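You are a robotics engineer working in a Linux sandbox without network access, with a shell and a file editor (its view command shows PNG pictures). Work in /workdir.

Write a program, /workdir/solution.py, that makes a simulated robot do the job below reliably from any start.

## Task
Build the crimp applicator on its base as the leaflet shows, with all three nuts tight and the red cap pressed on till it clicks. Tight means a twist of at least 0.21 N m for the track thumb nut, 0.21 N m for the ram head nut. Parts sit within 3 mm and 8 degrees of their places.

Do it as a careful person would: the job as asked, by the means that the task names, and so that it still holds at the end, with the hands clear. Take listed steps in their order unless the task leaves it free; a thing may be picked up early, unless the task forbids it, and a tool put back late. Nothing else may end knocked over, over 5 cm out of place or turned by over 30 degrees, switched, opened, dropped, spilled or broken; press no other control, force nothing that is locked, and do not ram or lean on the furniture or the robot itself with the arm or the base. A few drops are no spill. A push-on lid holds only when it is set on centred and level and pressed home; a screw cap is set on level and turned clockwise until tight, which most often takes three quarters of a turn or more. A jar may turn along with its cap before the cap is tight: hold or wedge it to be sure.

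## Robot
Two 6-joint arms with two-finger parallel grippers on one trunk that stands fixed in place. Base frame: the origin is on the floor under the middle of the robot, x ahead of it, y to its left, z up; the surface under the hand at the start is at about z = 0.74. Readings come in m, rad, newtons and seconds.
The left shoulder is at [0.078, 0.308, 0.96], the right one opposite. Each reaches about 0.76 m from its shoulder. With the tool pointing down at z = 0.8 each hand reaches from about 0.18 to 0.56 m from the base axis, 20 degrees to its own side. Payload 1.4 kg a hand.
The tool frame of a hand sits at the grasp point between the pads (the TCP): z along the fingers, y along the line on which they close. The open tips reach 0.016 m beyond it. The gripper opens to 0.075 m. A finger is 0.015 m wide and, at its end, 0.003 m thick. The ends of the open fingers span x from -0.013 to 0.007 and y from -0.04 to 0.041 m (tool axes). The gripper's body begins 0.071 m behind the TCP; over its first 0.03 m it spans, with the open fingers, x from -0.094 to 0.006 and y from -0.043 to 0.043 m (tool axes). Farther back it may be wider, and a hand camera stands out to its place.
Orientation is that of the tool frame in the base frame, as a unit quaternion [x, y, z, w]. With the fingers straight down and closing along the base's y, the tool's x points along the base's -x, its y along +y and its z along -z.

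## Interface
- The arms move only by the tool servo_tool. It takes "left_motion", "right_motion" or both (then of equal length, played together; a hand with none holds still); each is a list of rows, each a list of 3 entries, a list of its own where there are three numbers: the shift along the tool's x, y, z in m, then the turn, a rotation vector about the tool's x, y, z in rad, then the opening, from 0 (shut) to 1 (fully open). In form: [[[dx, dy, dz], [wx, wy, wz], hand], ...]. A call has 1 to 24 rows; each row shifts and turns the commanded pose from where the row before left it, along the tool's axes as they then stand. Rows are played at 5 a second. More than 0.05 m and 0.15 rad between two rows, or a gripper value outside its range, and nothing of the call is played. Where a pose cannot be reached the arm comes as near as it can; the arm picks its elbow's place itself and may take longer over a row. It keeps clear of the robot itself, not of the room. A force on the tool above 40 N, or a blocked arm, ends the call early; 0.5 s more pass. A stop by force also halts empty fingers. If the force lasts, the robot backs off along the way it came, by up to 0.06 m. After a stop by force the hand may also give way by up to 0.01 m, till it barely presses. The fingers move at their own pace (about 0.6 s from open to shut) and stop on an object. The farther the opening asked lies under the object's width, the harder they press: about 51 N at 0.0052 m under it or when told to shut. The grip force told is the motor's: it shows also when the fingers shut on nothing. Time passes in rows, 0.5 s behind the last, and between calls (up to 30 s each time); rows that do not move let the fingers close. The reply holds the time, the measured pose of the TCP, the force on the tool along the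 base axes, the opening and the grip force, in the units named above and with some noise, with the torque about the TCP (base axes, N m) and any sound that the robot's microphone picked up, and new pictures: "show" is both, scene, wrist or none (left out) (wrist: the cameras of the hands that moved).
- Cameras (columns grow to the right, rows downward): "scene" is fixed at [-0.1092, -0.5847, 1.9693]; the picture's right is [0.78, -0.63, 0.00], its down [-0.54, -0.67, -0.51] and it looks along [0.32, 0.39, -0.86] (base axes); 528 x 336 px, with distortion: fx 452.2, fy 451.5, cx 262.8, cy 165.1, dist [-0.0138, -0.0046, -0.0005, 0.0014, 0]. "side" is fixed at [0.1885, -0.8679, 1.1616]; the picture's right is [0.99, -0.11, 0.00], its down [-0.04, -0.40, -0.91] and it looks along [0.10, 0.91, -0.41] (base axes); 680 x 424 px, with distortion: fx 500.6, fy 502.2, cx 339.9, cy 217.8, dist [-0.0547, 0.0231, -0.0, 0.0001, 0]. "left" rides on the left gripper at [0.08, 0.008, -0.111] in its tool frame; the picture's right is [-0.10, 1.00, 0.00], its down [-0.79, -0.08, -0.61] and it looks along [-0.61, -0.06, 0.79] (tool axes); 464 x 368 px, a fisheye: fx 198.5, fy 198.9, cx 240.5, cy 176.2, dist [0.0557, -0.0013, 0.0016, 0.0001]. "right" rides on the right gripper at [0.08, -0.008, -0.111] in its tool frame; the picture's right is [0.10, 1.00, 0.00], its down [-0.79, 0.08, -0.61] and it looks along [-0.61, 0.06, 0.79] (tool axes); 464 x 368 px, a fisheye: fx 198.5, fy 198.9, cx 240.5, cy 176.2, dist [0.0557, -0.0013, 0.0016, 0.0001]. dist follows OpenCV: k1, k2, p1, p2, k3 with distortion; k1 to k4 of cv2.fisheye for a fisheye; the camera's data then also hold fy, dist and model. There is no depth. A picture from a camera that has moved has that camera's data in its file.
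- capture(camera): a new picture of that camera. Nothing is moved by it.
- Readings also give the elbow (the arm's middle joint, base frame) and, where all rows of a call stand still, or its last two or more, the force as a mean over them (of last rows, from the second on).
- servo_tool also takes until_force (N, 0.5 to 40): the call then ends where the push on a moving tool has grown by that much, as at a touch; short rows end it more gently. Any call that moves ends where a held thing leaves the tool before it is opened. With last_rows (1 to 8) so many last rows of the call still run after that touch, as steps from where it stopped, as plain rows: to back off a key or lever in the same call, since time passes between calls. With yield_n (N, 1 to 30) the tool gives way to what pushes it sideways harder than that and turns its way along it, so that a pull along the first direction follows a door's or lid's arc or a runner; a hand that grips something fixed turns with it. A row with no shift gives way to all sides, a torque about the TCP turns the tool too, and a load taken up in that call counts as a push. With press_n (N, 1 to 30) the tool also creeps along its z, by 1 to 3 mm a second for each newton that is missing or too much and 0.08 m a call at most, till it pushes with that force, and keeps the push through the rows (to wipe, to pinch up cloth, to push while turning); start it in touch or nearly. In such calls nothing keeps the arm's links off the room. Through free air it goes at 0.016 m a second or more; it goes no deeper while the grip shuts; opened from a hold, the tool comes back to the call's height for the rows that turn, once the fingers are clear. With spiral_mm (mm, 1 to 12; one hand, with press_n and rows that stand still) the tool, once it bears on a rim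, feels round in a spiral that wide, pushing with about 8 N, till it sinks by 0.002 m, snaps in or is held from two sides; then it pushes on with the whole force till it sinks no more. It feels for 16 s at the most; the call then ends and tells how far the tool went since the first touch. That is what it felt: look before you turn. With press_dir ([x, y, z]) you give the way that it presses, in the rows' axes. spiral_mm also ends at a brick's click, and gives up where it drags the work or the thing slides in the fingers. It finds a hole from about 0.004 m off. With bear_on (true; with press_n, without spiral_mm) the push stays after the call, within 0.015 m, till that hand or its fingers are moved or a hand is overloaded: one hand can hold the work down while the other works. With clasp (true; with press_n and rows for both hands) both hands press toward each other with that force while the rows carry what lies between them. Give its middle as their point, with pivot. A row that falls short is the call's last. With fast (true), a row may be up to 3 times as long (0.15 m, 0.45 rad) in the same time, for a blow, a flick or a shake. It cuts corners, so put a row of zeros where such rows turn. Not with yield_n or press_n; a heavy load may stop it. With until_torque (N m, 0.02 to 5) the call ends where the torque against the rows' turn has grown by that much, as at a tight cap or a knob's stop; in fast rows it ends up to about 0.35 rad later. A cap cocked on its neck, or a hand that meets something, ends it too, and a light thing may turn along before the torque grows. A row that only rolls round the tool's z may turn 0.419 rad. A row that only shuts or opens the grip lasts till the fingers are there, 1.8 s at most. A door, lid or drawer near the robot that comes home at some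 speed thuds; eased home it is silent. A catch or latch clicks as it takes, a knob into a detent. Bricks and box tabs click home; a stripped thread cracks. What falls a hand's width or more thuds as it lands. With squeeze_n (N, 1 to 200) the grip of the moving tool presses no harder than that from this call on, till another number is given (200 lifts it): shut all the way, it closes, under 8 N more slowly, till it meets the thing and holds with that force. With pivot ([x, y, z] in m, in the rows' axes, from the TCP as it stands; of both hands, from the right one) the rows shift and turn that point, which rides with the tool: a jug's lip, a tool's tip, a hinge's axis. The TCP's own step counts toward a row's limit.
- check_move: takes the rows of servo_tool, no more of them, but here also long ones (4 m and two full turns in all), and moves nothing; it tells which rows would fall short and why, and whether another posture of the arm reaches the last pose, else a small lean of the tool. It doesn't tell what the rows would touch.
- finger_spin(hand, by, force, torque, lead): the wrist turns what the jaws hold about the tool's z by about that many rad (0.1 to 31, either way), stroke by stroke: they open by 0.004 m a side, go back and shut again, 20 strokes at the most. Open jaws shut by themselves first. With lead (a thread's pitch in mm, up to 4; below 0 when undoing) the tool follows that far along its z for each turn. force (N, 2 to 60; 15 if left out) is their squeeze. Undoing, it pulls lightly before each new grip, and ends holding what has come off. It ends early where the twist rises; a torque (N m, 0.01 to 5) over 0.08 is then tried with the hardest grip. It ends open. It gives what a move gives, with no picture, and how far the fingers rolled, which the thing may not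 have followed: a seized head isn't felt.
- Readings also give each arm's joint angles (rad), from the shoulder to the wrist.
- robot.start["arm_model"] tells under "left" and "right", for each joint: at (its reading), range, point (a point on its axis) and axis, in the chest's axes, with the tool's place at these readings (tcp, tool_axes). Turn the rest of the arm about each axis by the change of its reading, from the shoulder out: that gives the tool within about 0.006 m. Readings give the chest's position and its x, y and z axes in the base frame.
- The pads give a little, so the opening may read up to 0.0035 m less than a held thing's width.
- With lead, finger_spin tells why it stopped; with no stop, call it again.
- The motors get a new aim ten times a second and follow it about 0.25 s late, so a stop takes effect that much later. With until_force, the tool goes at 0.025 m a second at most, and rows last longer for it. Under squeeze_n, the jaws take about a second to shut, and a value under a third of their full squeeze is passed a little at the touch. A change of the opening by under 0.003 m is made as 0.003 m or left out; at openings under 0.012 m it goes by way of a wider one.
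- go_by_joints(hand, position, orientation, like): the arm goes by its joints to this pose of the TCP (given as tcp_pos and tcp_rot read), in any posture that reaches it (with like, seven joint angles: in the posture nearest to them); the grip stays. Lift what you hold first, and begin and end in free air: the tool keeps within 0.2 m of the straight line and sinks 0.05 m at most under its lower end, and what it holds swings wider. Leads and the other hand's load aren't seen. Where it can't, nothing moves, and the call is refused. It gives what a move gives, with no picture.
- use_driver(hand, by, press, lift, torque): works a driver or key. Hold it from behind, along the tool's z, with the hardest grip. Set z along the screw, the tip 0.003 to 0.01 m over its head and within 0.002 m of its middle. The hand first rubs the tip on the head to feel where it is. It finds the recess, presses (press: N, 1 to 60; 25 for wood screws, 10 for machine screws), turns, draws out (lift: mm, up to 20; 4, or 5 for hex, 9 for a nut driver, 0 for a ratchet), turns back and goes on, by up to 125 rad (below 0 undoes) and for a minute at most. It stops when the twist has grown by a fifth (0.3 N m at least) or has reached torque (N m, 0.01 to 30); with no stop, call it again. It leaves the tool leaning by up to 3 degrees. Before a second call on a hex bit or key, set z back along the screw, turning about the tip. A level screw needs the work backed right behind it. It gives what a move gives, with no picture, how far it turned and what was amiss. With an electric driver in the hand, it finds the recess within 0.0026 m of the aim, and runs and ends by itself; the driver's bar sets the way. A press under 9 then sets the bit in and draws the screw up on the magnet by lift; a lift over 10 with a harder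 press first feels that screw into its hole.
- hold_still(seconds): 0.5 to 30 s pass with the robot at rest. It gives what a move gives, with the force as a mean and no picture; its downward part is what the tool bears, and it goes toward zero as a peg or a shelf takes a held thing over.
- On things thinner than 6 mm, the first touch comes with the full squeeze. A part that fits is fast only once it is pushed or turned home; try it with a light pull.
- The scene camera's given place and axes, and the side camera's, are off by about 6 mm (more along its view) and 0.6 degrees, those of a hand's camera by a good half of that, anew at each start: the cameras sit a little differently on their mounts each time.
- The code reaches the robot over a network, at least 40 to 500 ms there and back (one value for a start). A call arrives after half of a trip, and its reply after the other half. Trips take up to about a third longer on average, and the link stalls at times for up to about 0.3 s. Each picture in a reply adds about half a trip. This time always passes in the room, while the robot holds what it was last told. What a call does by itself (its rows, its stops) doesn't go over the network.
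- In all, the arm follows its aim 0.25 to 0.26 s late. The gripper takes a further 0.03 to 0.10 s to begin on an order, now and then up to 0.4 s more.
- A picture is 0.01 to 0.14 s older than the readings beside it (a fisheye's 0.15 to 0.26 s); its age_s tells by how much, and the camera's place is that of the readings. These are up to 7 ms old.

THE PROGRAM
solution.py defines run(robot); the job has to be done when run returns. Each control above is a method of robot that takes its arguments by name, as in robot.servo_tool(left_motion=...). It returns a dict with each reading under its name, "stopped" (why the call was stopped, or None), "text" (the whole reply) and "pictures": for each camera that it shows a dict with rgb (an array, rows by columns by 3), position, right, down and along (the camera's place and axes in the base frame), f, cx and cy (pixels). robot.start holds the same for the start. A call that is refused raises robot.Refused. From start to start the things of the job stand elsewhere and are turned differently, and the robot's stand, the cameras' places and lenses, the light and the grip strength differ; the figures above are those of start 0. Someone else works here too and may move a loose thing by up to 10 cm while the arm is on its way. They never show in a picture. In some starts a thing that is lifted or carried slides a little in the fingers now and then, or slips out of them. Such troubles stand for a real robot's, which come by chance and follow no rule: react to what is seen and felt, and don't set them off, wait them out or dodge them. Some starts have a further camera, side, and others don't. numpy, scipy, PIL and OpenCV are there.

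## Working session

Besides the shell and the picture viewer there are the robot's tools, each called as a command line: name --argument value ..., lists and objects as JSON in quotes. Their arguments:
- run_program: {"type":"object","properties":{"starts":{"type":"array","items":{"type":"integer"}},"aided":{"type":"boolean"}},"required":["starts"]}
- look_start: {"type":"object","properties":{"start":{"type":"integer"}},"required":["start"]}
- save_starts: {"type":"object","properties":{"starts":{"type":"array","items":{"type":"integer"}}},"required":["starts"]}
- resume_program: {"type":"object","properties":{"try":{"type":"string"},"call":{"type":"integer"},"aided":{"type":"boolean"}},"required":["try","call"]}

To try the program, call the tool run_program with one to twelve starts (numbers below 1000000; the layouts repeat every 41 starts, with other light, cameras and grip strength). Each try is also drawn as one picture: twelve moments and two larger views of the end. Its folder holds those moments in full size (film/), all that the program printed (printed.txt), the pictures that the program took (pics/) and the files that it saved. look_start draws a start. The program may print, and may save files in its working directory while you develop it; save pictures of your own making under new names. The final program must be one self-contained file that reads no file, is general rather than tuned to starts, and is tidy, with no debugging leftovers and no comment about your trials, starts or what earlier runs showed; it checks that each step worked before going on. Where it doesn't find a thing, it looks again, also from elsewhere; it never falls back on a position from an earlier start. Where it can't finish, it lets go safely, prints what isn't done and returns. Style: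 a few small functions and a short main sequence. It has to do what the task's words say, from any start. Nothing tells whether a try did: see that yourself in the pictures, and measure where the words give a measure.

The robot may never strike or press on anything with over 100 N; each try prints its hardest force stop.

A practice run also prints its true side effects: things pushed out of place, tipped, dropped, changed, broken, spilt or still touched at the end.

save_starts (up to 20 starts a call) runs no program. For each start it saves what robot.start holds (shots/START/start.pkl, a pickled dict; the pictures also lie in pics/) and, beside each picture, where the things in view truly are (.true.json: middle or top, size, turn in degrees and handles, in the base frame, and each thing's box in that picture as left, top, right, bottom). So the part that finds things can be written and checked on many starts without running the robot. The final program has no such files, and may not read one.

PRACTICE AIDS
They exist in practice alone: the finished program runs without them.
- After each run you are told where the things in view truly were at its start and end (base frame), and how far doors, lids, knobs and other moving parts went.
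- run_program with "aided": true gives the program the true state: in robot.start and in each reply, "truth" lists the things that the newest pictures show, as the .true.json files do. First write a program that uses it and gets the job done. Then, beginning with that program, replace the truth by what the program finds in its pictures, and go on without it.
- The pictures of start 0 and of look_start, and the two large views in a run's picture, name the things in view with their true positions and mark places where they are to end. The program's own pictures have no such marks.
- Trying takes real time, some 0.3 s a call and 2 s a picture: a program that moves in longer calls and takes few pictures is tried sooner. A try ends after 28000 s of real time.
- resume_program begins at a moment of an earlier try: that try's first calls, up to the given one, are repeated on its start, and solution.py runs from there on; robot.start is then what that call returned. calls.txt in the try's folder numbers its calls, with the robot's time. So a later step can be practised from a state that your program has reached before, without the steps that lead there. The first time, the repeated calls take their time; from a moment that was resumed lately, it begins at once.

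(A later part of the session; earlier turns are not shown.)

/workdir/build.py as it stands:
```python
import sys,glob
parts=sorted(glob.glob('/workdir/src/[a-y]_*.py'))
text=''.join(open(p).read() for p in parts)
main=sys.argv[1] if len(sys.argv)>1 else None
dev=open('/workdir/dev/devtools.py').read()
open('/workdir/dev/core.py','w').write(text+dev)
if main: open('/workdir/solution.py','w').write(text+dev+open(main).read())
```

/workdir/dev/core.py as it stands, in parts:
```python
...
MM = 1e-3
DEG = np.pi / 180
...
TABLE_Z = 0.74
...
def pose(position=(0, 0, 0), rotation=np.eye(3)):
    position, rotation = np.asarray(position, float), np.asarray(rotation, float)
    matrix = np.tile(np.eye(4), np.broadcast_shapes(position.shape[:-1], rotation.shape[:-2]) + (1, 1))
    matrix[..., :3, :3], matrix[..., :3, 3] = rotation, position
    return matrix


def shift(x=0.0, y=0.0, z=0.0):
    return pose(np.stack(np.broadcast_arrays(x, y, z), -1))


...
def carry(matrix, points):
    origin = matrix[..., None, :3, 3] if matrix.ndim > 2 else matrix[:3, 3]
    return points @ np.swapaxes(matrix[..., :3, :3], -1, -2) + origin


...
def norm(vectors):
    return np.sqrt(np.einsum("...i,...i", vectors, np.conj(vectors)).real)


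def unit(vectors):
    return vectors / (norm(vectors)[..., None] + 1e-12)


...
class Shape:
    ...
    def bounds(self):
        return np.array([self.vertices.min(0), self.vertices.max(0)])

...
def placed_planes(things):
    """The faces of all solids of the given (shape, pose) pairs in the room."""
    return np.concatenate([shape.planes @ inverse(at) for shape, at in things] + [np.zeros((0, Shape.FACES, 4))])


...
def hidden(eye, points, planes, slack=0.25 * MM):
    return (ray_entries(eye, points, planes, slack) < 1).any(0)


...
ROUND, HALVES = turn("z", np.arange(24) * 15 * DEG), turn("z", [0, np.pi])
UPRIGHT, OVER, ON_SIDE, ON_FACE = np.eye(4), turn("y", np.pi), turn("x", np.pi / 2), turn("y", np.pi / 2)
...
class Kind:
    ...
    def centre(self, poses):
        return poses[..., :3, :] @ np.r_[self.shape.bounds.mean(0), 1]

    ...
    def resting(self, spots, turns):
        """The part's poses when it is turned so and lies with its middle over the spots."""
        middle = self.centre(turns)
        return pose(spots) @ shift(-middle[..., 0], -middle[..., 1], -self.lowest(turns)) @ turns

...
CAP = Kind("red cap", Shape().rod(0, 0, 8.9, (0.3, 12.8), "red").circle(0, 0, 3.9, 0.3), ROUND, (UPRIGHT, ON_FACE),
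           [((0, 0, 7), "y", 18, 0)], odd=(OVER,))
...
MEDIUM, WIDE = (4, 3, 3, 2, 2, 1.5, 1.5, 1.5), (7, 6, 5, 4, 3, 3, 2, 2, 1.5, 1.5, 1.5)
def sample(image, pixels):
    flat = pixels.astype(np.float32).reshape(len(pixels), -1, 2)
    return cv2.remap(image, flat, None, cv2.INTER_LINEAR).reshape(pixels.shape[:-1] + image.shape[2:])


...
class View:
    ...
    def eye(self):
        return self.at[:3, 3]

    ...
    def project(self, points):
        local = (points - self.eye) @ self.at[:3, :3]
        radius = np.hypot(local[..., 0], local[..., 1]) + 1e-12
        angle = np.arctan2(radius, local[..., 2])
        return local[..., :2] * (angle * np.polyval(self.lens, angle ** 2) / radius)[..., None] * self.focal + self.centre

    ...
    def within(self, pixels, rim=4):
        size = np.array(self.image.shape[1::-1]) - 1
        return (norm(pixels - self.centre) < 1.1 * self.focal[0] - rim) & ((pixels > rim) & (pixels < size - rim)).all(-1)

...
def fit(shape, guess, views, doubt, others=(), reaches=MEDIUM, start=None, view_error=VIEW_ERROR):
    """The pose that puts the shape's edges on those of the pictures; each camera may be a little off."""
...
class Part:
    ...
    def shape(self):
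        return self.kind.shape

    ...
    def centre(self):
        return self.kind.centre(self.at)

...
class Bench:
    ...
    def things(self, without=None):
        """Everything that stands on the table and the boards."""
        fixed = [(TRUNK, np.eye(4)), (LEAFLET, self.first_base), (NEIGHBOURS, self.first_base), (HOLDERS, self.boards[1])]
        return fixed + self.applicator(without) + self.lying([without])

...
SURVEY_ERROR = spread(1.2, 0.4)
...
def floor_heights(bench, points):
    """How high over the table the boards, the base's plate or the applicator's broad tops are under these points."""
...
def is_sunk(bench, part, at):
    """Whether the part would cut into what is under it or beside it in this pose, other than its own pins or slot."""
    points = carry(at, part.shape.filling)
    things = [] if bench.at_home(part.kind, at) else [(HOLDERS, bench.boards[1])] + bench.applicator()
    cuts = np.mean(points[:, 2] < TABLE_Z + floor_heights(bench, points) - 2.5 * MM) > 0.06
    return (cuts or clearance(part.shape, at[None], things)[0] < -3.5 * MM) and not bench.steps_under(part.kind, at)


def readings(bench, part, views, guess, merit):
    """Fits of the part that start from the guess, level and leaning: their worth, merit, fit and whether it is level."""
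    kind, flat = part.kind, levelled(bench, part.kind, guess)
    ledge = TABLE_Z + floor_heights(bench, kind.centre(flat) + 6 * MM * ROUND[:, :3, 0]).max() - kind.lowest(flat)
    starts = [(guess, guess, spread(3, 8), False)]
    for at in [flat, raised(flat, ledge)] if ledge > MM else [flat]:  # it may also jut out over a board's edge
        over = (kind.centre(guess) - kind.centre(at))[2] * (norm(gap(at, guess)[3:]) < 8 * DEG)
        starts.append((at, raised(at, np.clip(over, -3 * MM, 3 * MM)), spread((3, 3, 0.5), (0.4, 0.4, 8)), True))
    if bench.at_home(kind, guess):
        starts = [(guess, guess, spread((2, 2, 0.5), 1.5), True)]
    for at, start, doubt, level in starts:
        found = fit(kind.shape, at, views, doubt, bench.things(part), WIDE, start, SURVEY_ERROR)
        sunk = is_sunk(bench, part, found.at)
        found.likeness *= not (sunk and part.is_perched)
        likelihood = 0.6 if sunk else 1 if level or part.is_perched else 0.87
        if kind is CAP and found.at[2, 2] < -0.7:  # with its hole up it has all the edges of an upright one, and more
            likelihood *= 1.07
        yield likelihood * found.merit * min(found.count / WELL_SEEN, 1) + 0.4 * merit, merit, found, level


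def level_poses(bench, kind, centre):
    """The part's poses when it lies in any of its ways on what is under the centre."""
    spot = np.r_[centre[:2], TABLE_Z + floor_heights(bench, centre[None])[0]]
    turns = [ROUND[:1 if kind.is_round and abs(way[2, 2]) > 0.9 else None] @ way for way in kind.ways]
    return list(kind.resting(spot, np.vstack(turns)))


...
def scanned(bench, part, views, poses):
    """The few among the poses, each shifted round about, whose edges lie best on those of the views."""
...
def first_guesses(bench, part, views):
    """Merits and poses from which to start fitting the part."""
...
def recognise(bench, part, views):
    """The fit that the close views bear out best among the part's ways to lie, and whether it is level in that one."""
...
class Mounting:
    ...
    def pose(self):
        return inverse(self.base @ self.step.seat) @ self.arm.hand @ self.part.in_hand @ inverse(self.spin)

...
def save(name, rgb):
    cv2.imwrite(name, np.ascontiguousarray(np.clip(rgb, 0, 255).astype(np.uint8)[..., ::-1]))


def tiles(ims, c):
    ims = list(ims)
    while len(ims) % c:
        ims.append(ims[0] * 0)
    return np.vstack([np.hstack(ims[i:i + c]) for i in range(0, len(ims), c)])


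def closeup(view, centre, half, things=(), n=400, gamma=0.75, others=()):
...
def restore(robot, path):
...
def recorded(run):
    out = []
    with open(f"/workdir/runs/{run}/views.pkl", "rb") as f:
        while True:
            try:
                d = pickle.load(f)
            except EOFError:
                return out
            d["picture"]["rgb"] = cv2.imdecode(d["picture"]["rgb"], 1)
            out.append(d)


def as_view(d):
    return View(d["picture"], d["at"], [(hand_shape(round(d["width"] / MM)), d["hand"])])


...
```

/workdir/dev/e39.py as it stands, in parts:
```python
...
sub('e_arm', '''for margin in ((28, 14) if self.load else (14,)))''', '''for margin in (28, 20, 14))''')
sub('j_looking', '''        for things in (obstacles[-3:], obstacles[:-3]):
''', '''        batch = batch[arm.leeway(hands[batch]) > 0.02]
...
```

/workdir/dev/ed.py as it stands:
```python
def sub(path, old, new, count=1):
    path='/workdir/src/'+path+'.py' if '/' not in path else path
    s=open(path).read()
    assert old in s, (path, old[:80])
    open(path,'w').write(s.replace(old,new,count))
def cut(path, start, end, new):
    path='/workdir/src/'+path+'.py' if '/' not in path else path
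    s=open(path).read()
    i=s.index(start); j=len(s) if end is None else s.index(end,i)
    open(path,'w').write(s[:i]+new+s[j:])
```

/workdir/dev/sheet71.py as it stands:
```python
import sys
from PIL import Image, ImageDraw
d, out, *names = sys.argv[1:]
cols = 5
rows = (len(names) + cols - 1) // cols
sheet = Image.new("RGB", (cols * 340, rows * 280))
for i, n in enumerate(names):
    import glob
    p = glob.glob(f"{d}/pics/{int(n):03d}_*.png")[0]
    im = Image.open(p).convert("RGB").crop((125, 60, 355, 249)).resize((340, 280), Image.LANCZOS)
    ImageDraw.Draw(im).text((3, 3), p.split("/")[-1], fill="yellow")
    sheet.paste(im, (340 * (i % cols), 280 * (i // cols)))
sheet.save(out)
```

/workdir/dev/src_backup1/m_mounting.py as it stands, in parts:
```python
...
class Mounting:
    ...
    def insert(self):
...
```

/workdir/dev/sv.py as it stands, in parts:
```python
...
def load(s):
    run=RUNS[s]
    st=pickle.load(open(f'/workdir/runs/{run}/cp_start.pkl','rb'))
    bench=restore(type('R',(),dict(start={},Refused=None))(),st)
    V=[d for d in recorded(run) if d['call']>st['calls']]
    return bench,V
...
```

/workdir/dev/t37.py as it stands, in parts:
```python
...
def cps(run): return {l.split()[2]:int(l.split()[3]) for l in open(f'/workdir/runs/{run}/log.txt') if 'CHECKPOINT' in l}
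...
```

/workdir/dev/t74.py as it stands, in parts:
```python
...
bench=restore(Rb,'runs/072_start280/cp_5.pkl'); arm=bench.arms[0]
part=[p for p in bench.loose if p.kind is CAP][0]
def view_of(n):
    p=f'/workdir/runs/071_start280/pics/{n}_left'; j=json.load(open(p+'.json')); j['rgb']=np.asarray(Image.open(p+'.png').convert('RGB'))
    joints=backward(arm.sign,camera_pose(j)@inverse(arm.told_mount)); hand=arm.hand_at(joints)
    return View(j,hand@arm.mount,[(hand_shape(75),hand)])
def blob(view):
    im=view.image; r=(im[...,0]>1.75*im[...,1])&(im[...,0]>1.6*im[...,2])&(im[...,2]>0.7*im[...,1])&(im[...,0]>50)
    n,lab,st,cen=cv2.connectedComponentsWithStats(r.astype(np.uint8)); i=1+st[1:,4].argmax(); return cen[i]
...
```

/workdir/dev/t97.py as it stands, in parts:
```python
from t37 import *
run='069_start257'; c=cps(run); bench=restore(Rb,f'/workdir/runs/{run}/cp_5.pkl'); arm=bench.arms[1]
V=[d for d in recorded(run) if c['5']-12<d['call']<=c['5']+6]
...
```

View /workdir/v/a.png

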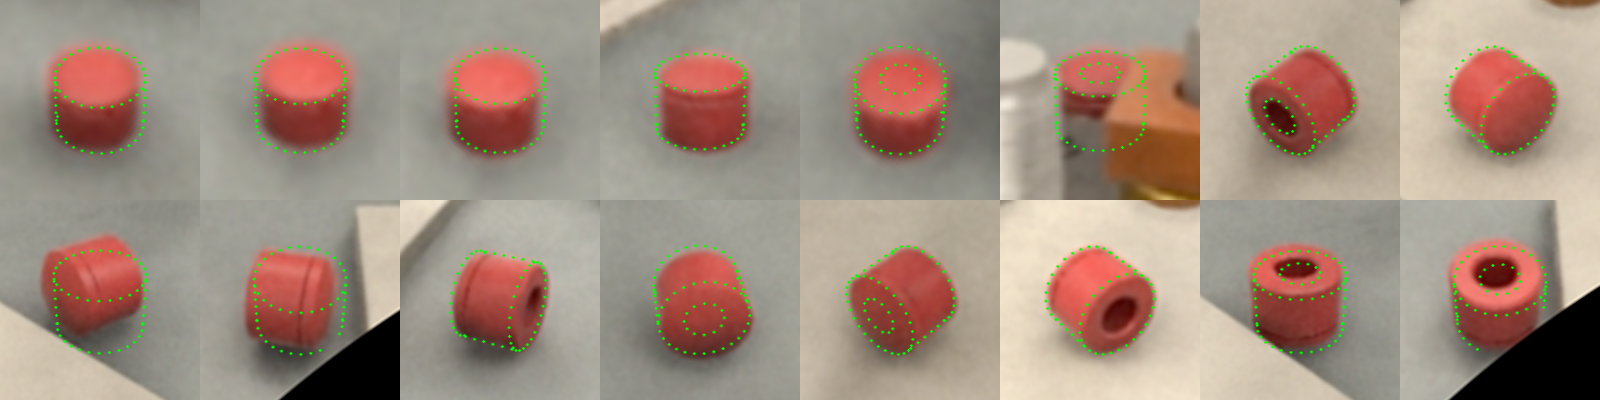

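```bash
cd /workdir/dev && cat > e43.py <<'E'
from ed import *
sub('j_looking', '''        if kind is CAP and found.at[2, 2] < -0.7:  # with its hole up it has all the edges of an upright one, and more
            likelihood *= 1.07
''', '''        if kind is CAP:
            likelihood *= 1 + 0.2 * hole_vote(found.at, views, bench.things(part))
''')
sub('j_looking', '''def readings(bench, part, views, guess, merit):''', '''def hole_vote(at, views, others):
    """From -1 to 1: whether those ends of the cap that face a view are dark in the middle just where its hole would be."""
    rings, votes = np.vstack([radius * MM * ROUND[:, :3, 0] for radius in (1.5, 6.4)]), []
    for view, (height, way) in itertools.product(views, zip(CAP.shape.bounds[:, 2], (-1, 1))):
        end = at @ shift(z=height)
        points, facing = carry(end, rings), way * end[:3, 2] @ unit(view.eye - end[:3, 3])
        shown = view.within(view.project(points)) & ~hidden(view.eye, points, placed_planes(others + view.riders))
        if facing > 0.25 and shown[:len(ROUND)].all() and shown.mean() > 0.8:
            middle, rim = sample(view.image, view.project(points)[None])[0, :, 0].reshape(2, -1) + 1
            votes.append(way * np.clip((middle.mean() / np.median(rim) - 0.85) / 0.1, -1, 1))
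    return np.mean(votes) if votes else 0.0


def readings(bench, part, views, guess, merit):''')
E
python e43.py && cd .. && python build.py && grep -n "^def hidden" -A8 src/*.py && grep -n "^def placed_planes" -A6 src/*.py && time OMP_NUM_THREADS=1 python dev/t74.py
```

```text
src/a_geometry.py:238:def hidden(eye, points, planes, slack=0.25 * MM):
src/a_geometry.py-239-    return (ray_entries(eye, points, planes, slack) < 1).any(0)
src/a_geometry.py-240-
src/a_geometry.py-241-
src/a_geometry.py-242-def nearest_solid(shape, relative, points, limit):
src/a_geometry.py-243-    """For each relative pose: how near the points come to the shape's solids, up to the limit."""
src/a_geometry.py-244-    placed = carry(relative.astype(np.float32), points.astype(np.float32))
src/a_geometry.py-245-    rows, columns = np.nonzero(((placed > shape.bounds[0] - limit) & (placed < shape.bounds[1] + limit)).all(-1))
src/a_geometry.py-246-    placed, result = placed[rows, columns], np.full(len(relative), limit)
src/a_geometry.py:222:def placed_planes(things):
src/a_geometry.py-223-    """The faces of all solids of the given (shape, pose) pairs in the room."""
src/a_geometry.py-224-    return np.concatenate([shape.planes @ inverse(at) for shape, at in things] + [np.zeros((0, Shape.FACES, 4))])
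src/a_geometry.py-225-
src/a_geometry.py-226-
src/a_geometry.py-227-def ray_entries(eye, points, planes, slack=0.0):
src/a_geometry.py-228-    """For each solid and each ray from the eye (or eyes) to a point: the share of the way at which it enters, or inf."""
(313, 317) [0.72 0.15 0.75]
   0   choices 16 [(2.51, 0.83, 0.87, 'L', 0), (2.51, 0.83, 0.87, 'L', 0), (2.51, 0.83, 0.87, 'L', 0), (2.3, 0.83, 0.87, 'L', 0)]
(317, 320) [0.73 0.14 0.74]
   1   choices 16 [(2.44, 0.78, 0.87, 'L', 0), (2.44, 0.78, 0.87, 'L', 0), (2.44, 0.77, 0.87, 'L', 0), (2.23, 0.78, 0.87, 'L', 0)]
(328, 332) [0.67 0.17 0.75]
   2   choices 16 [(1.77, 0.77, 0.83, 'L', 0), (1.77, 0.77, 0.83, 'L', 0), (1.77, 0.77, 0.83, 'L', 0), (1.7, 0.77, 0.85, 'f', 1)]
(352, 355) [0.42 0.28 0.76]
   2   choices 16 [(2.23, 0.69, 0.88, 'L', 90), (2.23, 0.69, 0.88, 'L', 90), (2.23, 0.69, 0.88, 'L', 90), (2.01, 0.72, 0.88, 'f', 90)]
(401, 403) [0.43 0.21 0.75]
   4   choices 47 [(1.48, 0.26, 0.64, 'L', 0), (1.48, 0.27, 0.64, 'L', 0), (1.48, 0.27, 0.64, 'L', 0), (1.41, 0.24, 0.6, 'L', 0)]
(496, 499) [0.42 0.19 0.75]
   6   choices 26 [(2.02, 0.57, 0.78, 'L', 89), (2.02, 0.57, 0.78, 'L', 89), (2.02, 0.57, 0.78, 'L', 89), (1.82, 0.58, 0.78, 'f', 89)]
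(558, 562) [0.42 0.29 0.76]
   6   choices 16 [(1.51, 0.36, 0.71, 'f', 40), (1.51, 0.36, 0.71, 'f', 40), (1.5, 0.34, 0.71, 'f', 38), (1.47, 0.61, 0.79, 'L', 90)]
(621, 623) [0.43 0.21 0.75]
   7   choices 18 [(2.26, 0.63, 0.91, 'L', 179), (2.26, 0.63, 0.91, 'L', 179), (2.02, 0.63, 0.91, 'f', 179), (2.02, 0.63, 0.91, 'f', 179)]
real	0m8.085s
user	0m8.019s
sys	0m0.116s
```

View /workdir/v/a.png

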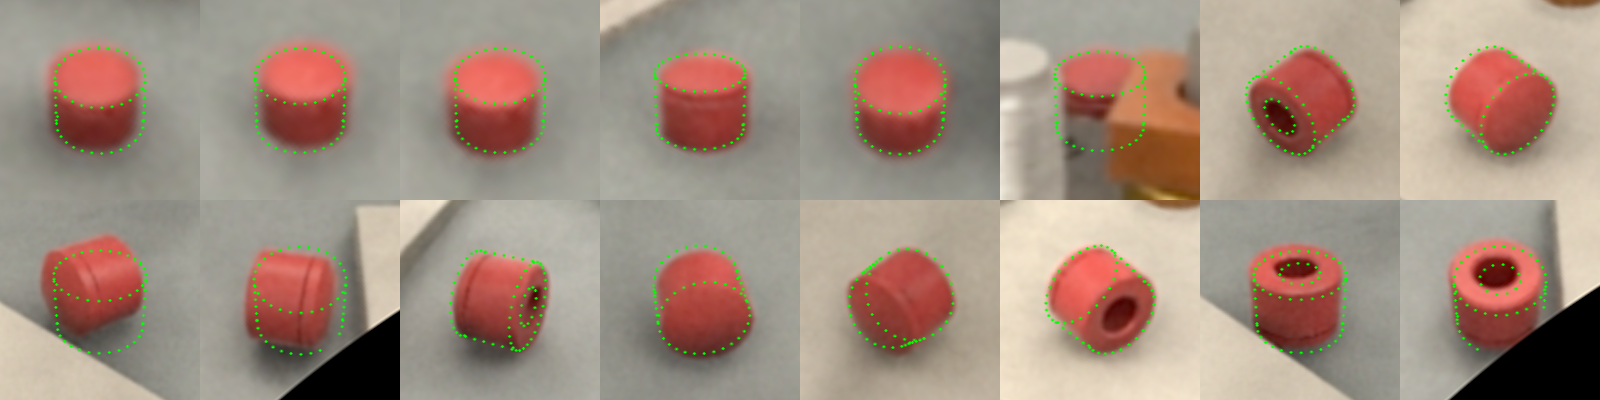

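```bash
cd /workdir/dev && cat > e44.py <<'E'
from ed import *
sub('j_looking', '''        if kind is CAP:
            likelihood *= 1 + 0.2 * hole_vote(found.at, views, bench.things(part))
''', '')
sub('j_looking', '''        sunk = is_sunk(bench, part, found.at)
''', '''        if kind is CAP and hole_vote(found.at, views, bench.things(part)) < 0:
            found = fit(kind.shape, at @ CAP_OVER, views, doubt, bench.things(part), MEDIUM, found.at @ CAP_OVER, SURVEY_ERROR)
        sunk = is_sunk(bench, part, found.at)
''')
sub('j_looking', '''def hole_vote(''', '''CAP_OVER = shift(z=CAP.shape.bounds[:, 2].sum()) @ OVER


def hole_vote(''')
E
python e44.py && cd .. && python build.py && cat >> dev/t74.py <<'E'
views=[view_of(n) for n in (401,403)]
rays=[v.rays(blob(v)) for v in views]
c=np.linalg.solve(sum(np.eye(3)-np.outer(r,r) for r in rays),sum((np.eye(3)-np.outer(r,r))@v.eye for r,v in zip(rays,views)))
print(c*1000,[norm(np.cross(r,c-v.eye))*1000 for r,v in zip(rays,views)], floor_heights(bench,c[None]))
part.at=CAP.resting(np.r_[c[:2],TABLE_Z],UPRIGHT)
for m,g in first_guesses(bench,part,views): print('guess',round(m,2),CAP.centre(g)*1000,g[:3,2].round(2))
for g in scanned(bench,part,views,level_poses(bench,CAP,c)): print('scan',CAP.centre(g)*1000,g[:3,2].round(2))
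for o in ROUND@ON_FACE:
    at=pose(c)@o@shift(z=-6.55*MM)
    print(at[:3,2].round(2),[(round(float(r[0]),2),round(float(r[2].support),2),round(float(r[2].likeness),2),r[2].count,(CAP.centre(r[2].at)*1000).round(0).tolist()) for r in readings(bench,part,views,at,0.6)])
E
time OMP_NUM_THREADS=1 python dev/t74.py
```

```text
(313, 317) [0.72 0.15 0.75]
   0   choices 16 [(2.17, 0.83, 0.87, 'L', 0), (2.17, 0.83, 0.87, 'L', 0), (2.17, 0.83, 0.87, 'L', 0), (2.09, 0.83, 0.87, 'L', 0)]
(317, 320) [0.73 0.14 0.74]
   1   choices 16 [(2.11, 0.78, 0.87, 'L', 0), (2.11, 0.78, 0.87, 'L', 0), (2.11, 0.77, 0.87, 'L', 0), (2.04, 0.78, 0.87, 'L', 0)]
(328, 332) [0.67 0.17 0.75]
   2   choices 16 [(1.56, 0.77, 0.83, 'L', 0), (1.56, 0.77, 0.83, 'L', 0), (1.55, 0.77, 0.83, 'L', 0), (1.51, 0.78, 0.84, 'L', 0)]
(352, 355) [0.42 0.28 0.76]
   3   choices 16 [(1.92, 0.69, 0.88, 'L', 90), (1.91, 0.69, 0.88, 'L', 90), (1.91, 0.69, 0.88, 'L', 90), (1.74, 0.72, 0.88, 'f', 90)]
(401, 403) [0.43 0.21 0.75]
   5   choices 35 [(1.48, 0.45, 0.71, 'L', 89), (1.48, 0.45, 0.71, 'L', 89), (1.48, 0.45, 0.71, 'L', 89), (1.4, 0.39, 0.68, 'L', 89)]
(496, 499) [0.42 0.19 0.75]
   5   choices 16 [(1.63, 0.57, 0.78, 'L', 89), (1.63, 0.57, 0.78, 'L', 89), (1.63, 0.57, 0.78, 'L', 89), (1.46, 0.58, 0.78, 'f', 89)]
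(558, 562) [0.42 0.29 0.76]
   6   choices 16 [(1.9, 0.68, 0.88, 'L', 89), (1.9, 0.68, 0.88, 'L', 89), (1.9, 0.68, 0.88, 'L', 89), (1.69, 0.66, 0.89, 'f', 88)]
(621, 623) [0.43 0.21 0.75]
   7   choices 18 [(1.97, 0.63, 0.91, 'L', 179), (1.97, 0.63, 0.91, 'L', 179), (1.95, 0.62, 0.91, 'L', 179), (1.81, 0.64, 0.91, 'L', 179)]
[426.78 210.3  749.02] [np.float64(0.694020334800379), np.float64(0.694020334800365)] [0.]
guess 0.99 [426.76 209.33 748.32] [0.21 0.16 0.96]
guess 0.95 [426.2  210.08 749.57] [-0.44  0.09 -0.89]
guess 0.88 [427.46 209.67 750.32] [ 0.92 -0.22 -0.33]
guess 0.57 [414.4  224.95 758.42] [-0.4   0.48  0.78]
guess 0.54 [419.71 220.81 756.62] [-0.66 -0.75 -0.05]
guess 0.64 [426.78 210.3  746.25] [0. 0. 1.]
scan [429.78 208.3  746.1 ] [0.26 0.97 0.  ]
scan [429.78 209.3  743.45] [0. 0. 1.]
scan [428.78 208.3  746.1 ] [0. 1. 0.]
scan [426.78 209.3  743.45] [ 0.  0. -1.]
scan [429.78 208.3  746.1 ] [-0.26 -0.97  0.  ]
[1. 0. 0.] [(0.83, 0.23, 0.44, 124, [426.0, 210.0, 746.0]), (0.84, 0.2, 0.4, 123, [425.0, 210.0, 749.0])]
[0.97 0.26 0.  ] [(0.85, 0.24, 0.46, 123, [426.0, 209.0, 746.0]), (0.82, 0.19, 0.39, 122, [426.0, 210.0, 749.0])]
[0.87 0.5  0.  ] [(0.49, 0.13, 0.16, 120, [425.0, 211.0, 748.0]), (0.51, 0.11, 0.16, 118, [426.0, 211.0, 749.0])]
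[0.71 0.71 0.  ] [(0.91, 0.26, 0.5, 111, [426.0, 210.0, 748.0]), (0.98, 0.24, 0.54, 105, [427.0, 210.0, 749.0])]
[0.5  0.87 0.  ] [(1.21, 0.46, 0.7, 105, [427.0, 210.0, 749.0]), (1.3, 0.44, 0.68, 104, [427.0, 210.0, 749.0])]
[0.26 0.97 0.  ] [(1.2, 0.47, 0.7, 104, [428.0, 210.0, 749.0]), (1.3, 0.45, 0.68, 104, [427.0, 210.0, 749.0])]
[0. 1. 0.] [(1.15, 0.41, 0.7, 103, [428.0, 210.0, 749.0]), (1.31, 0.46, 0.67, 104, [427.0, 210.0, 749.0])]
[-0.26  0.97  0.  ] [(0.91, 0.27, 0.54, 104, [428.0, 209.0, 748.0]), (0.87, 0.27, 0.49, 92, [428.0, 209.0, 749.0])]
[-0.5   0.87  0.  ] [(0.54, 0.16, 0.19, 117, [426.0, 211.0, 748.0]), (0.58, 0.14, 0.2, 118, [426.0, 211.0, 749.0])]
[-0.71  0.71  0.  ] [(0.64, 0.13, 0.33, 123, [426.0, 212.0, 749.0]), (0.67, 0.11, 0.32, 123, [426.0, 211.0, 749.0])]
[-0.87  0.5   0.  ] [(0.76, 0.18, 0.42, 123, [426.0, 210.0, 748.0]), (0.78, 0.15, 0.39, 124, [427.0, 210.0, 749.0])]
[-0.97  0.26  0.  ] [(0.83, 0.21, 0.46, 124, [426.0, 210.0, 747.0]), (0.84, 0.2, 0.4, 124, [425.0, 210.0, 749.0])]
[-1.  0.  0.] [(0.81, 0.21, 0.45, 123, [426.0, 210.0, 747.0]), (0.85, 0.21, 0.4, 123, [426.0, 210.0, 749.0])]
[-0.97 -0.26  0.  ] [(0.81, 0.21, 0.45, 123, [426.0, 210.0, 747.0]), (0.83, 0.2, 0.39, 117, [428.0, 210.0, 749.0])]
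[-0.87 -0.5   0.  ] [(0.46, 0.13, 0.12, 111, [427.0, 211.0, 748.0]), (0.5, 0.11, 0.14, 114, [427.0, 211.0, 749.0])]
[-0.71 -0.71  0.  ] [(1.19, 0.44, 0.7, 105, [427.0, 210.0, 749.0]), (1.24, 0.39, 0.66, 105, [427.0, 210.0, 749.0])]
[-0.5  -0.87  0.  ] [(1.21, 0.47, 0.71, 104, [427.0, 210.0, 749.0]), (1.3, 0.45, 0.68, 104, [427.0, 210.0, 749.0])]
[-0.26 -0.97  0.  ] [(1.21, 0.47, 0.71, 104, [428.0, 210.0, 749.0]), (1.31, 0.45, 0.68, 104, [427.0, 210.0, 749.0])]
[-0. -1.  0.] [(1.13, 0.41, 0.67, 104, [428.0, 210.0, 749.0]), (1.09, 0.34, 0.58, 102, [427.0, 211.0, 749.0])]
[ 0.26 -0.97  0.  ] [(0.94, 0.32, 0.54, 104, [428.0, 209.0, 748.0]), (1.04, 0.29, 0.58, 102, [428.0, 209.0, 749.0])]
[ 0.5  -0.87  0.  ] [(0.56, 0.17, 0.2, 112, [425.0, 212.0, 749.0]), (0.6, 0.12, 0.24, 120, [426.0, 211.0, 749.0])]
[ 0.71 -0.71  0.  ] [(0.64, 0.13, 0.33, 123, [426.0, 212.0, 749.0]), (0.7, 0.14, 0.32, 123, [426.0, 211.0, 749.0])]
[ 0.87 -0.5   0.  ] [(0.78, 0.19, 0.43, 123, [427.0, 210.0, 747.0]), (0.76, 0.16, 0.36, 124, [427.0, 210.0, 749.0])]
[ 0.97 -0.26  0.  ] [(0.85, 0.23, 0.46, 123, [426.0, 210.0, 747.0]), (0.85, 0.21, 0.4, 124, [425.0, 210.0, 749.0])]
real	0m10.466s
user	0m10.394s
sys	0m0.120s
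```

View /workdir/v/a.png

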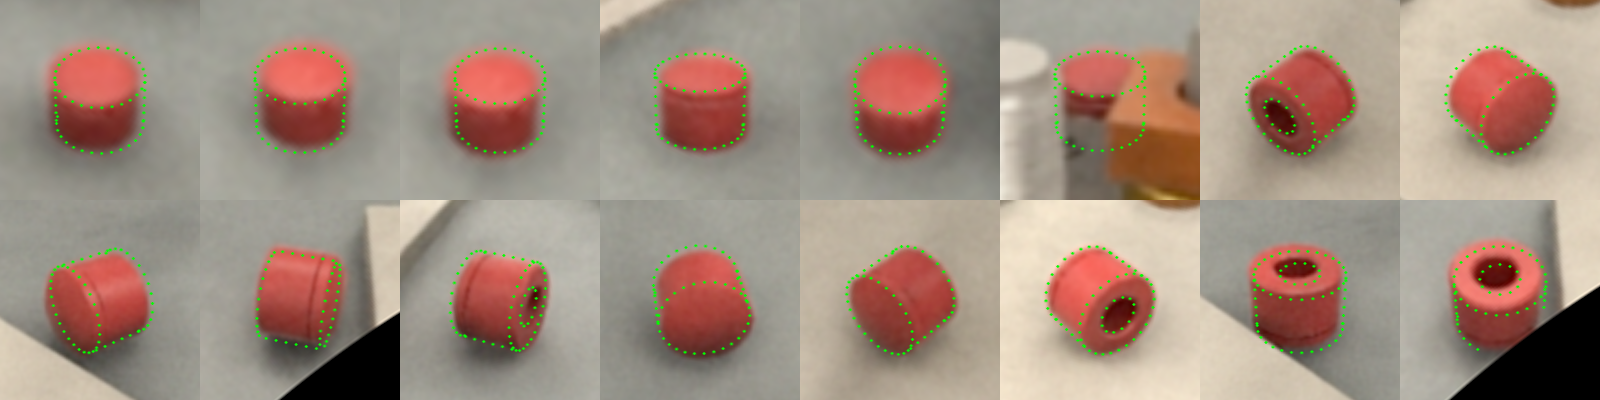

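```bash
cd /workdir && cat > dev/t75.py <<'E'
import sys; sys.path.insert(0,'/workdir/dev')
from t37 import *
import glob
core.note=lambda *a,**k:None
ims=[]
for log in sorted(glob.glob('runs/06[5789]_*/log.txt')+glob.glob('runs/070_*/log.txt'))[int(sys.argv[1])::2]:
    run=log.split('/')[1]
    try:
        c=cps(run)['5']; bench=restore(Rb,f'runs/{run}/cp_5.pkl')
    except Exception as e: print(run,repr(e)); continue
    two=[]
    with open(f'runs/{run}/views.pkl','rb') as f:
        while len(two)<2:
            d=pickle.load(f)
            if d['call']>c: d['picture']['rgb']=cv2.imdecode(d['picture']['rgb'],1); two.append(as_view(d))
    part=[p for p in bench.loose if p.kind is CAP][0]
    f,level=recognise(bench,part,two)
    im=np.hstack([closeup(v,CAP.centre(f.at),0.017,[(part.shape,f.at)],100) for v in two]); cv2.putText(im,'%s %d %.2f'%(run[9:],np.arccos(np.clip(f.at[2,2],-1,1))/DEG,f.likeness),(2,11),0,0.4,(255,255,0),1); ims.append(im)
save(f'v/a{sys.argv[1]}.png',tiles(ims,8))
E
export OMP_NUM_THREADS=1; (python dev/t75.py 0 & python dev/t75.py 1; wait); python -c "
from PIL import Image
a,b=Image.open('v/a0.png'),Image.open('v/a1.png'); s=Image.new('RGB',(a.width,a.height+b.height)); s.paste(a,(0,0)); s.paste(b,(0,a.height)); s.save('v/a.png')"; ls runs/071_start276/pics | grep png | sort -n | awk -F_ '$1>440 && $1<760 {printf "%s ", $0}'
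```

```text
441_left.png 443_left.png 448_left.png 452_left.png 456_left.png 462_left.png 466_left.png 471_right.png 477_right.png 481_right.png 482_right.png 485_right.png 486_right.png 489_right.png 497_left.png 499_left.png 502_left.png 504_left.png 506_left.png 508_left.png 512_left.png 514_left.png 518_right.png 520_right.png 522_right.png 525_right.png 528_right.png 530_right.png 532_right.png 535_left.png 539_left.png 545_right.png 551_right.png 555_right.png 558_right.png 559_right.png 561_right.png 569_left.png 572_left.png 575_left.png 577_left.png 579_left.png 581_left.png 585_left.png 587_left.png 590_right.png 592_right.png 594_right.png 597_right.png 599_right.png 601_right.png 603_right.png 608_left.png 612_left.png 616_right.png 622_right.png 626_right.png 629_right.png 630_right.png 632_right.png 635_right.png 641_right.png 645_left.png 647_left.png 650_left.png 652_left.png 654_left.png 657_left.png 660_left.png 662_left.png 665_right.png 667_right.png 670_right.png 673_right.png 675_right.png 677_right.png 679_right.png 683_left.png 686_left.png 689_left.png 694_left.png 699_left.png 706_left.png 709_left.png 712_left.png 715_left.png 721_left.png 725_left.png 734_left.png 737_left.png 740_left.png 743_left.png 747_left.png 751_left.png 757_left.png 
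```

View /workdir/v/a.png

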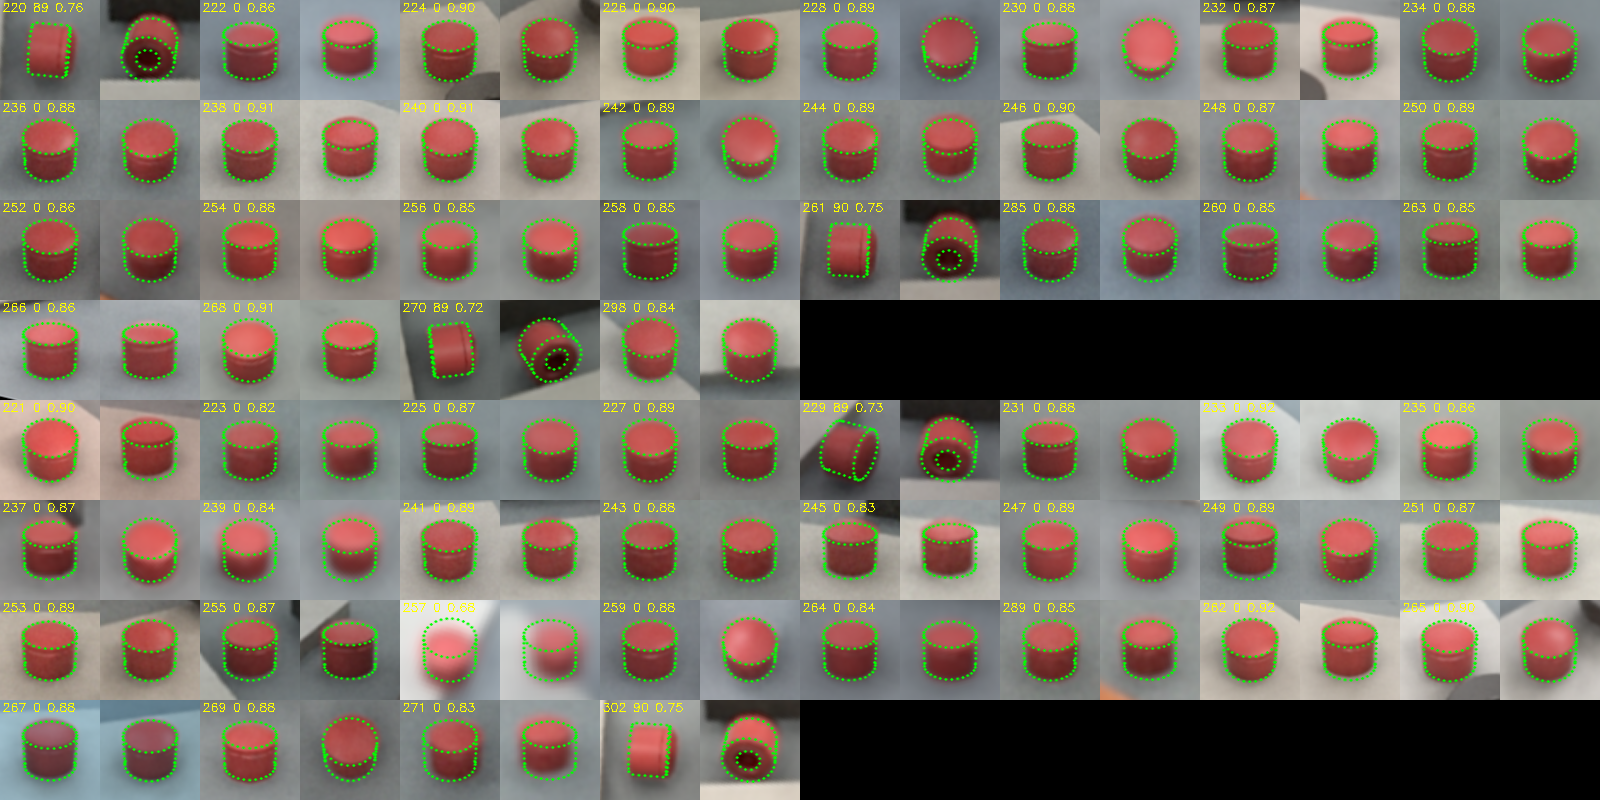

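```bash
cd /workdir && sed -i 's/crop((125, 60, 355, 249))/crop((80, 20, 400, 284))/' dev/sheet71.py && python dev/sheet71.py runs/071_start276 v/t276.png 462 466 471 477 481 482 485 486 489 545 551 555 558 559 561 616 622 626 629 630 632 635 641 699 706; cat src/e_arm.py | sed -n 138,306p
```

```text
        return View(picture, self.hand @ self.mount, riders)

    def send(self, aims, grip=None, rest=2, **options):
        """Plays the motor aims as rows, with one grip for all or one for each. Returns whether all were played."""
        targets = list(forward(self.sign, np.reshape(aims, (-1, 6))))
        grips = np.clip(np.broadcast_to(self.grip if grip is None else grip, max(len(targets), 1)), 0, 1).tolist()
        limits = np.array([0.048, 0.145]) * (3 if options.get("fast") else 1)
        last, rows, self.grip, self.stop = self.aim, [], grips[-1], ""
        for target, opening in zip(targets, grips):
            start, way = last, gap(target, last)
            count = int((norm(way.reshape(2, 3)) / limits).max()) + 1
            for i in range(count):
                following = nudged(start, way * (i + 1) / count)
                last, step = following, gap(inverse(last) @ following, np.eye(4)).round(7)
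                rows.append([step[:3].tolist(), step[3:].tolist(), opening])
        rows += [[[0, 0, 0], [0, 0, 0], self.grip]] * rest
        for first in range(0, len(rows), 24):
            reply = self.call("servo_tool", **{self.side + "_motion": rows[first:first + 24]}, **options)
            if reply["stopped"] or "short" in reply["text"]:
                note("stopped:", reply["stopped"], [line for line in reply["text"].split("\n") if "short" in line])
                self.read(reply)
                self.grip, self.stop = grips[0], reply["stopped"] or ""
                self.give_in()
                return False
        self.aim, self.reply = last, reply
        return True

    def anchor(self, aim):
        """Aims the motors at a pose near by, so that the commanded pose is known exactly."""
        like = np.insert(self.joints * [self.sign, 1, 1, 1, self.sign, self.sign] + [0, 0, 0, 0, np.pi / 2, 0], 2, 0)
        with contextlib.suppress(Trouble):
            self.read(self.call("go_by_joints", hand=self.side, position=aim[:3, 3].tolist(), like=like.tolist(),
                                orientation=Rotation.from_matrix(aim[:3, :3]).as_quat().tolist()))
            self.aim, self.adrift = aim, 0

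    def give_in(self):
        """Aims the motors at where the arm has got to."""
        self.aim = forward(self.sign, self.joints)
        self.anchor(forward(self.sign, self.aim_for(self.joints)))

    def follow(self, path, grip=None, rest=2, free=True, push=0.0):
        """Moves through the joint angles of the path, with the aims leading by the joints' friction."""
        aims, last, way = [], self.joints, np.zeros(6)
        for joints in path:
            moving = np.abs(joints - last) > 0.03 * DEG
            way, last = np.where(moving, np.sign(joints - last), way), np.where(moving, joints, last)
            aims.append(self.aim_for(joints) + way * FRICTION)
        if not self.send(np.array(aims) + push, grip, rest):
            raise Surprise(self.stop or f"the {self.side} arm fell short")
        for joints in path[:-1]:
            self.pass_through(joints)
        self.read(self.reply)
        if self.load and self.width < 2 * MM:
            raise Surprise(f"the {self.load.kind.name} has left the fingers")
        if free:
            miss = gap(self.hand, self.hand_at(path[-1]))
            note("  lag", mmdeg(miss), self.force) if norm(miss[:3]) > 12 * MM else None
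            if norm(miss[:3]) > 30 * MM:
                self.give_in()
                raise Surprise(f"the {self.side} arm was held up on its way")
            self.droop = np.clip(self.droop + 0.4 * (path[-1] - self.joints), -1.5 * DEG, 1.5 * DEG)

    def strain(self, joints, force):
        """How far the aims must lead the joints for the hand to bear on something with this force."""
        return jacobian(self.sign, joints)[:3].T @ force / STIFFNESS

    def aim_for(self, joints):
        """The aims that hold the joints at these angles against the weight of the arm and its load."""
        return joints + self.droop + (self.strain(joints, self.load.kind.weight * UP) if self.load else 0)

    def bear(self, joints, force, shake=0):
        """Pushes toward the posture with the force, shaking the joints loose so many times."""
        lead = self.strain(joints, force)
        aim = self.aim_for(joints) + lead + FRICTION * SHOULDER * np.sign(lead)
        signs = np.array([(1, 0, 1, -1, 1, 1), (1, 0, -1, 1, -1, -1), (-1, 0, -1, 1, -1, 1), (-1, 0, 1, -1, 1, -1)] * shake)
        if not self.send([aim, *(aim + signs.reshape(-1, 6) * (2 * FRICTION + 0.3 * DEG)), aim], rest=1):
            raise Trouble(self.stop or f"the {self.side} arm fell short")
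        self.read(self.reply)

    def straight(self, start, goal, pace):
        """The joint angles along a straight line of the hand."""
        step = gap(goal, start)
        count = int(max(norm(step[:3]) / pace, norm(step[3:]) / 0.12)) + 1
        path = self.joints_for(nudged(start, np.arange(1, count + 1)[:, None] / count * step))
        if self.room(path).min() < -0.04:
            raise Trouble(f"the {self.side} arm can't go straight there")
        return path

    def glide(self, goal, pace=10 * MM, **options):
        self.follow(self.straight(self.hand_at(self.joints), goal, pace), **options)

    def open_to(self, width, rest=3, **options):
        self.send([], width / OPENING, rest, **options)
        self.read(self.reply)

    def rooms(self, joints, things, width=None, limit=15 * MM):
        """For each thing: how far the hand and its load stay from it in these postures."""
        hands = self.hand_at(joints)
        bodies = [(hand_with_camera(round((width or self.width) / MM)), hands)]
        bodies += [(self.load.shape, hands @ self.load.in_hand)] if self.load else []
        return np.min([[clearance(shape, poses, [thing], limit) for thing in things] for shape, poses in bodies], 0)

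    def bulk(self, joints, things, width=None):
        return self.rooms(joints, things, width).min(0)

    def between(self, start, goal, pace):
        hands = forward(self.sign, np.linspace(start, goal, 9))
        steps = gap(hands[1:], hands[:-1])
        count = max(*8 * norm(steps.reshape(-1, 2, 3)).max(0) / (pace, 0.13), np.abs(goal - start).max() / 0.11)
        return np.linspace(start, goal, int(count) + 2)[1:]

    def exits(self, joints):
        """Postures over this one: straight up if that is in reach, else by raising the shoulder."""
        heights = np.array([0.03, 0.06, 0.1, 0.14, 0.2])
        over = self.joints_for(raised(self.hand_at(joints), heights))
        lifted = np.clip(joints + heights[:, None] / 0.45 * [0, -1, 0, 1, 0, 0], JOINT_LOW, JOINT_HIGH)
        return np.where(self.room(over)[:, None] > 0.02, over, lifted)

    def route(self, goal, things, margin, end_margin):
        """The shortest chain of postures that leads clear of the things by the margin, or None.

        Near its ends it may pass as close as they lie to their nearest thing; to others, only as close as the end margin.
        """
        hubs = [PARKED + [swing * self.sign, 0, 0, 0, 0, 0] for swing in (-0.5, 0, 0.45)]
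        backs = self.joints_for(self.hand_at(np.array([self.joints, goal])) @ shift(z=-0.045))
        backs = backs[self.room(backs) > 0.02]
        stops = np.array([self.joints, goal, *self.exits(self.joints), *self.exits(goal), *backs, *hubs, *self.trail])
        places = self.hand_at(stops)[:, :3, 3]
        lengths = norm(places[:, None] - places) + 0.05 * norm(stops[:, None] - stops) + 0.01
        end_rooms = self.rooms(stops[:2], things, limit=margin + MM)[:, None] - 1.5 * MM
        end_rooms, clear = np.minimum(end_rooms, np.maximum(end_rooms.min(0), end_margin)), set()
        while True:
            before, chain = dijkstra(lengths, indices=1, return_predecessors=True)[1], [0]
            if before[0] < 0:
                return None
            while chain[-1] != 1:
                chain.append(before[chain[-1]])
            for a, b in sorted(set(zip(chain, chain[1:])) - clear):
                leg = self.between(stops[a], stops[b], 12 * MM)
                from_ends = norm(self.hand_at(leg)[:, None, :3, 3] - places[:2])
                needed = np.minimum(margin, (end_rooms + margin * np.maximum(from_ends - 0.03, 0) / 0.093).min(-1))
                if (self.rooms(leg, things, limit=margin + MM) < needed).any():
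                    lengths[a, b] = lengths[b, a] = np.inf
                    break
                clear.add((a, b))
            else:
                return stops[chain]

    def travel(self, goal, things, width=None):
        """Goes to the posture by a way that stays clear of the things, and opens to the width as it arrives."""
        if self.room(goal) < -0.02:
            raise Trouble(f"the {self.side} arm can't reach there")
        self.errand = self.hand_at(goal)
        if self.adrift > 6:
            self.anchor(self.aim)
        if width and width < self.width - 3 * MM:
            self.open_to(width, rest=1)
        routes = (self.route(goal, things, *margins) for margins in ROUTE_MARGINS)
        stops, path = next((stops for stops in routes if stops is not None), None), []
        if stops is None:
            raise Trouble(f"the {self.side} arm finds no clear way")
        for a, b in zip(stops, stops[1:]):
            path += [*self.between(a, b, 0.03), b]
        grips = np.full(len(path), self.grip)
        if width and width > self.width + 3 * MM:
            cramped = np.flatnonzero(self.bulk(np.array(path[:-2] or path), things, width) < 10 * MM)
            grips[min(cramped.max(initial=-1) + 2, len(path) - 1):] = width / OPENING
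        self.trail = stops
        self.follow(path, grips, rest=0)
```

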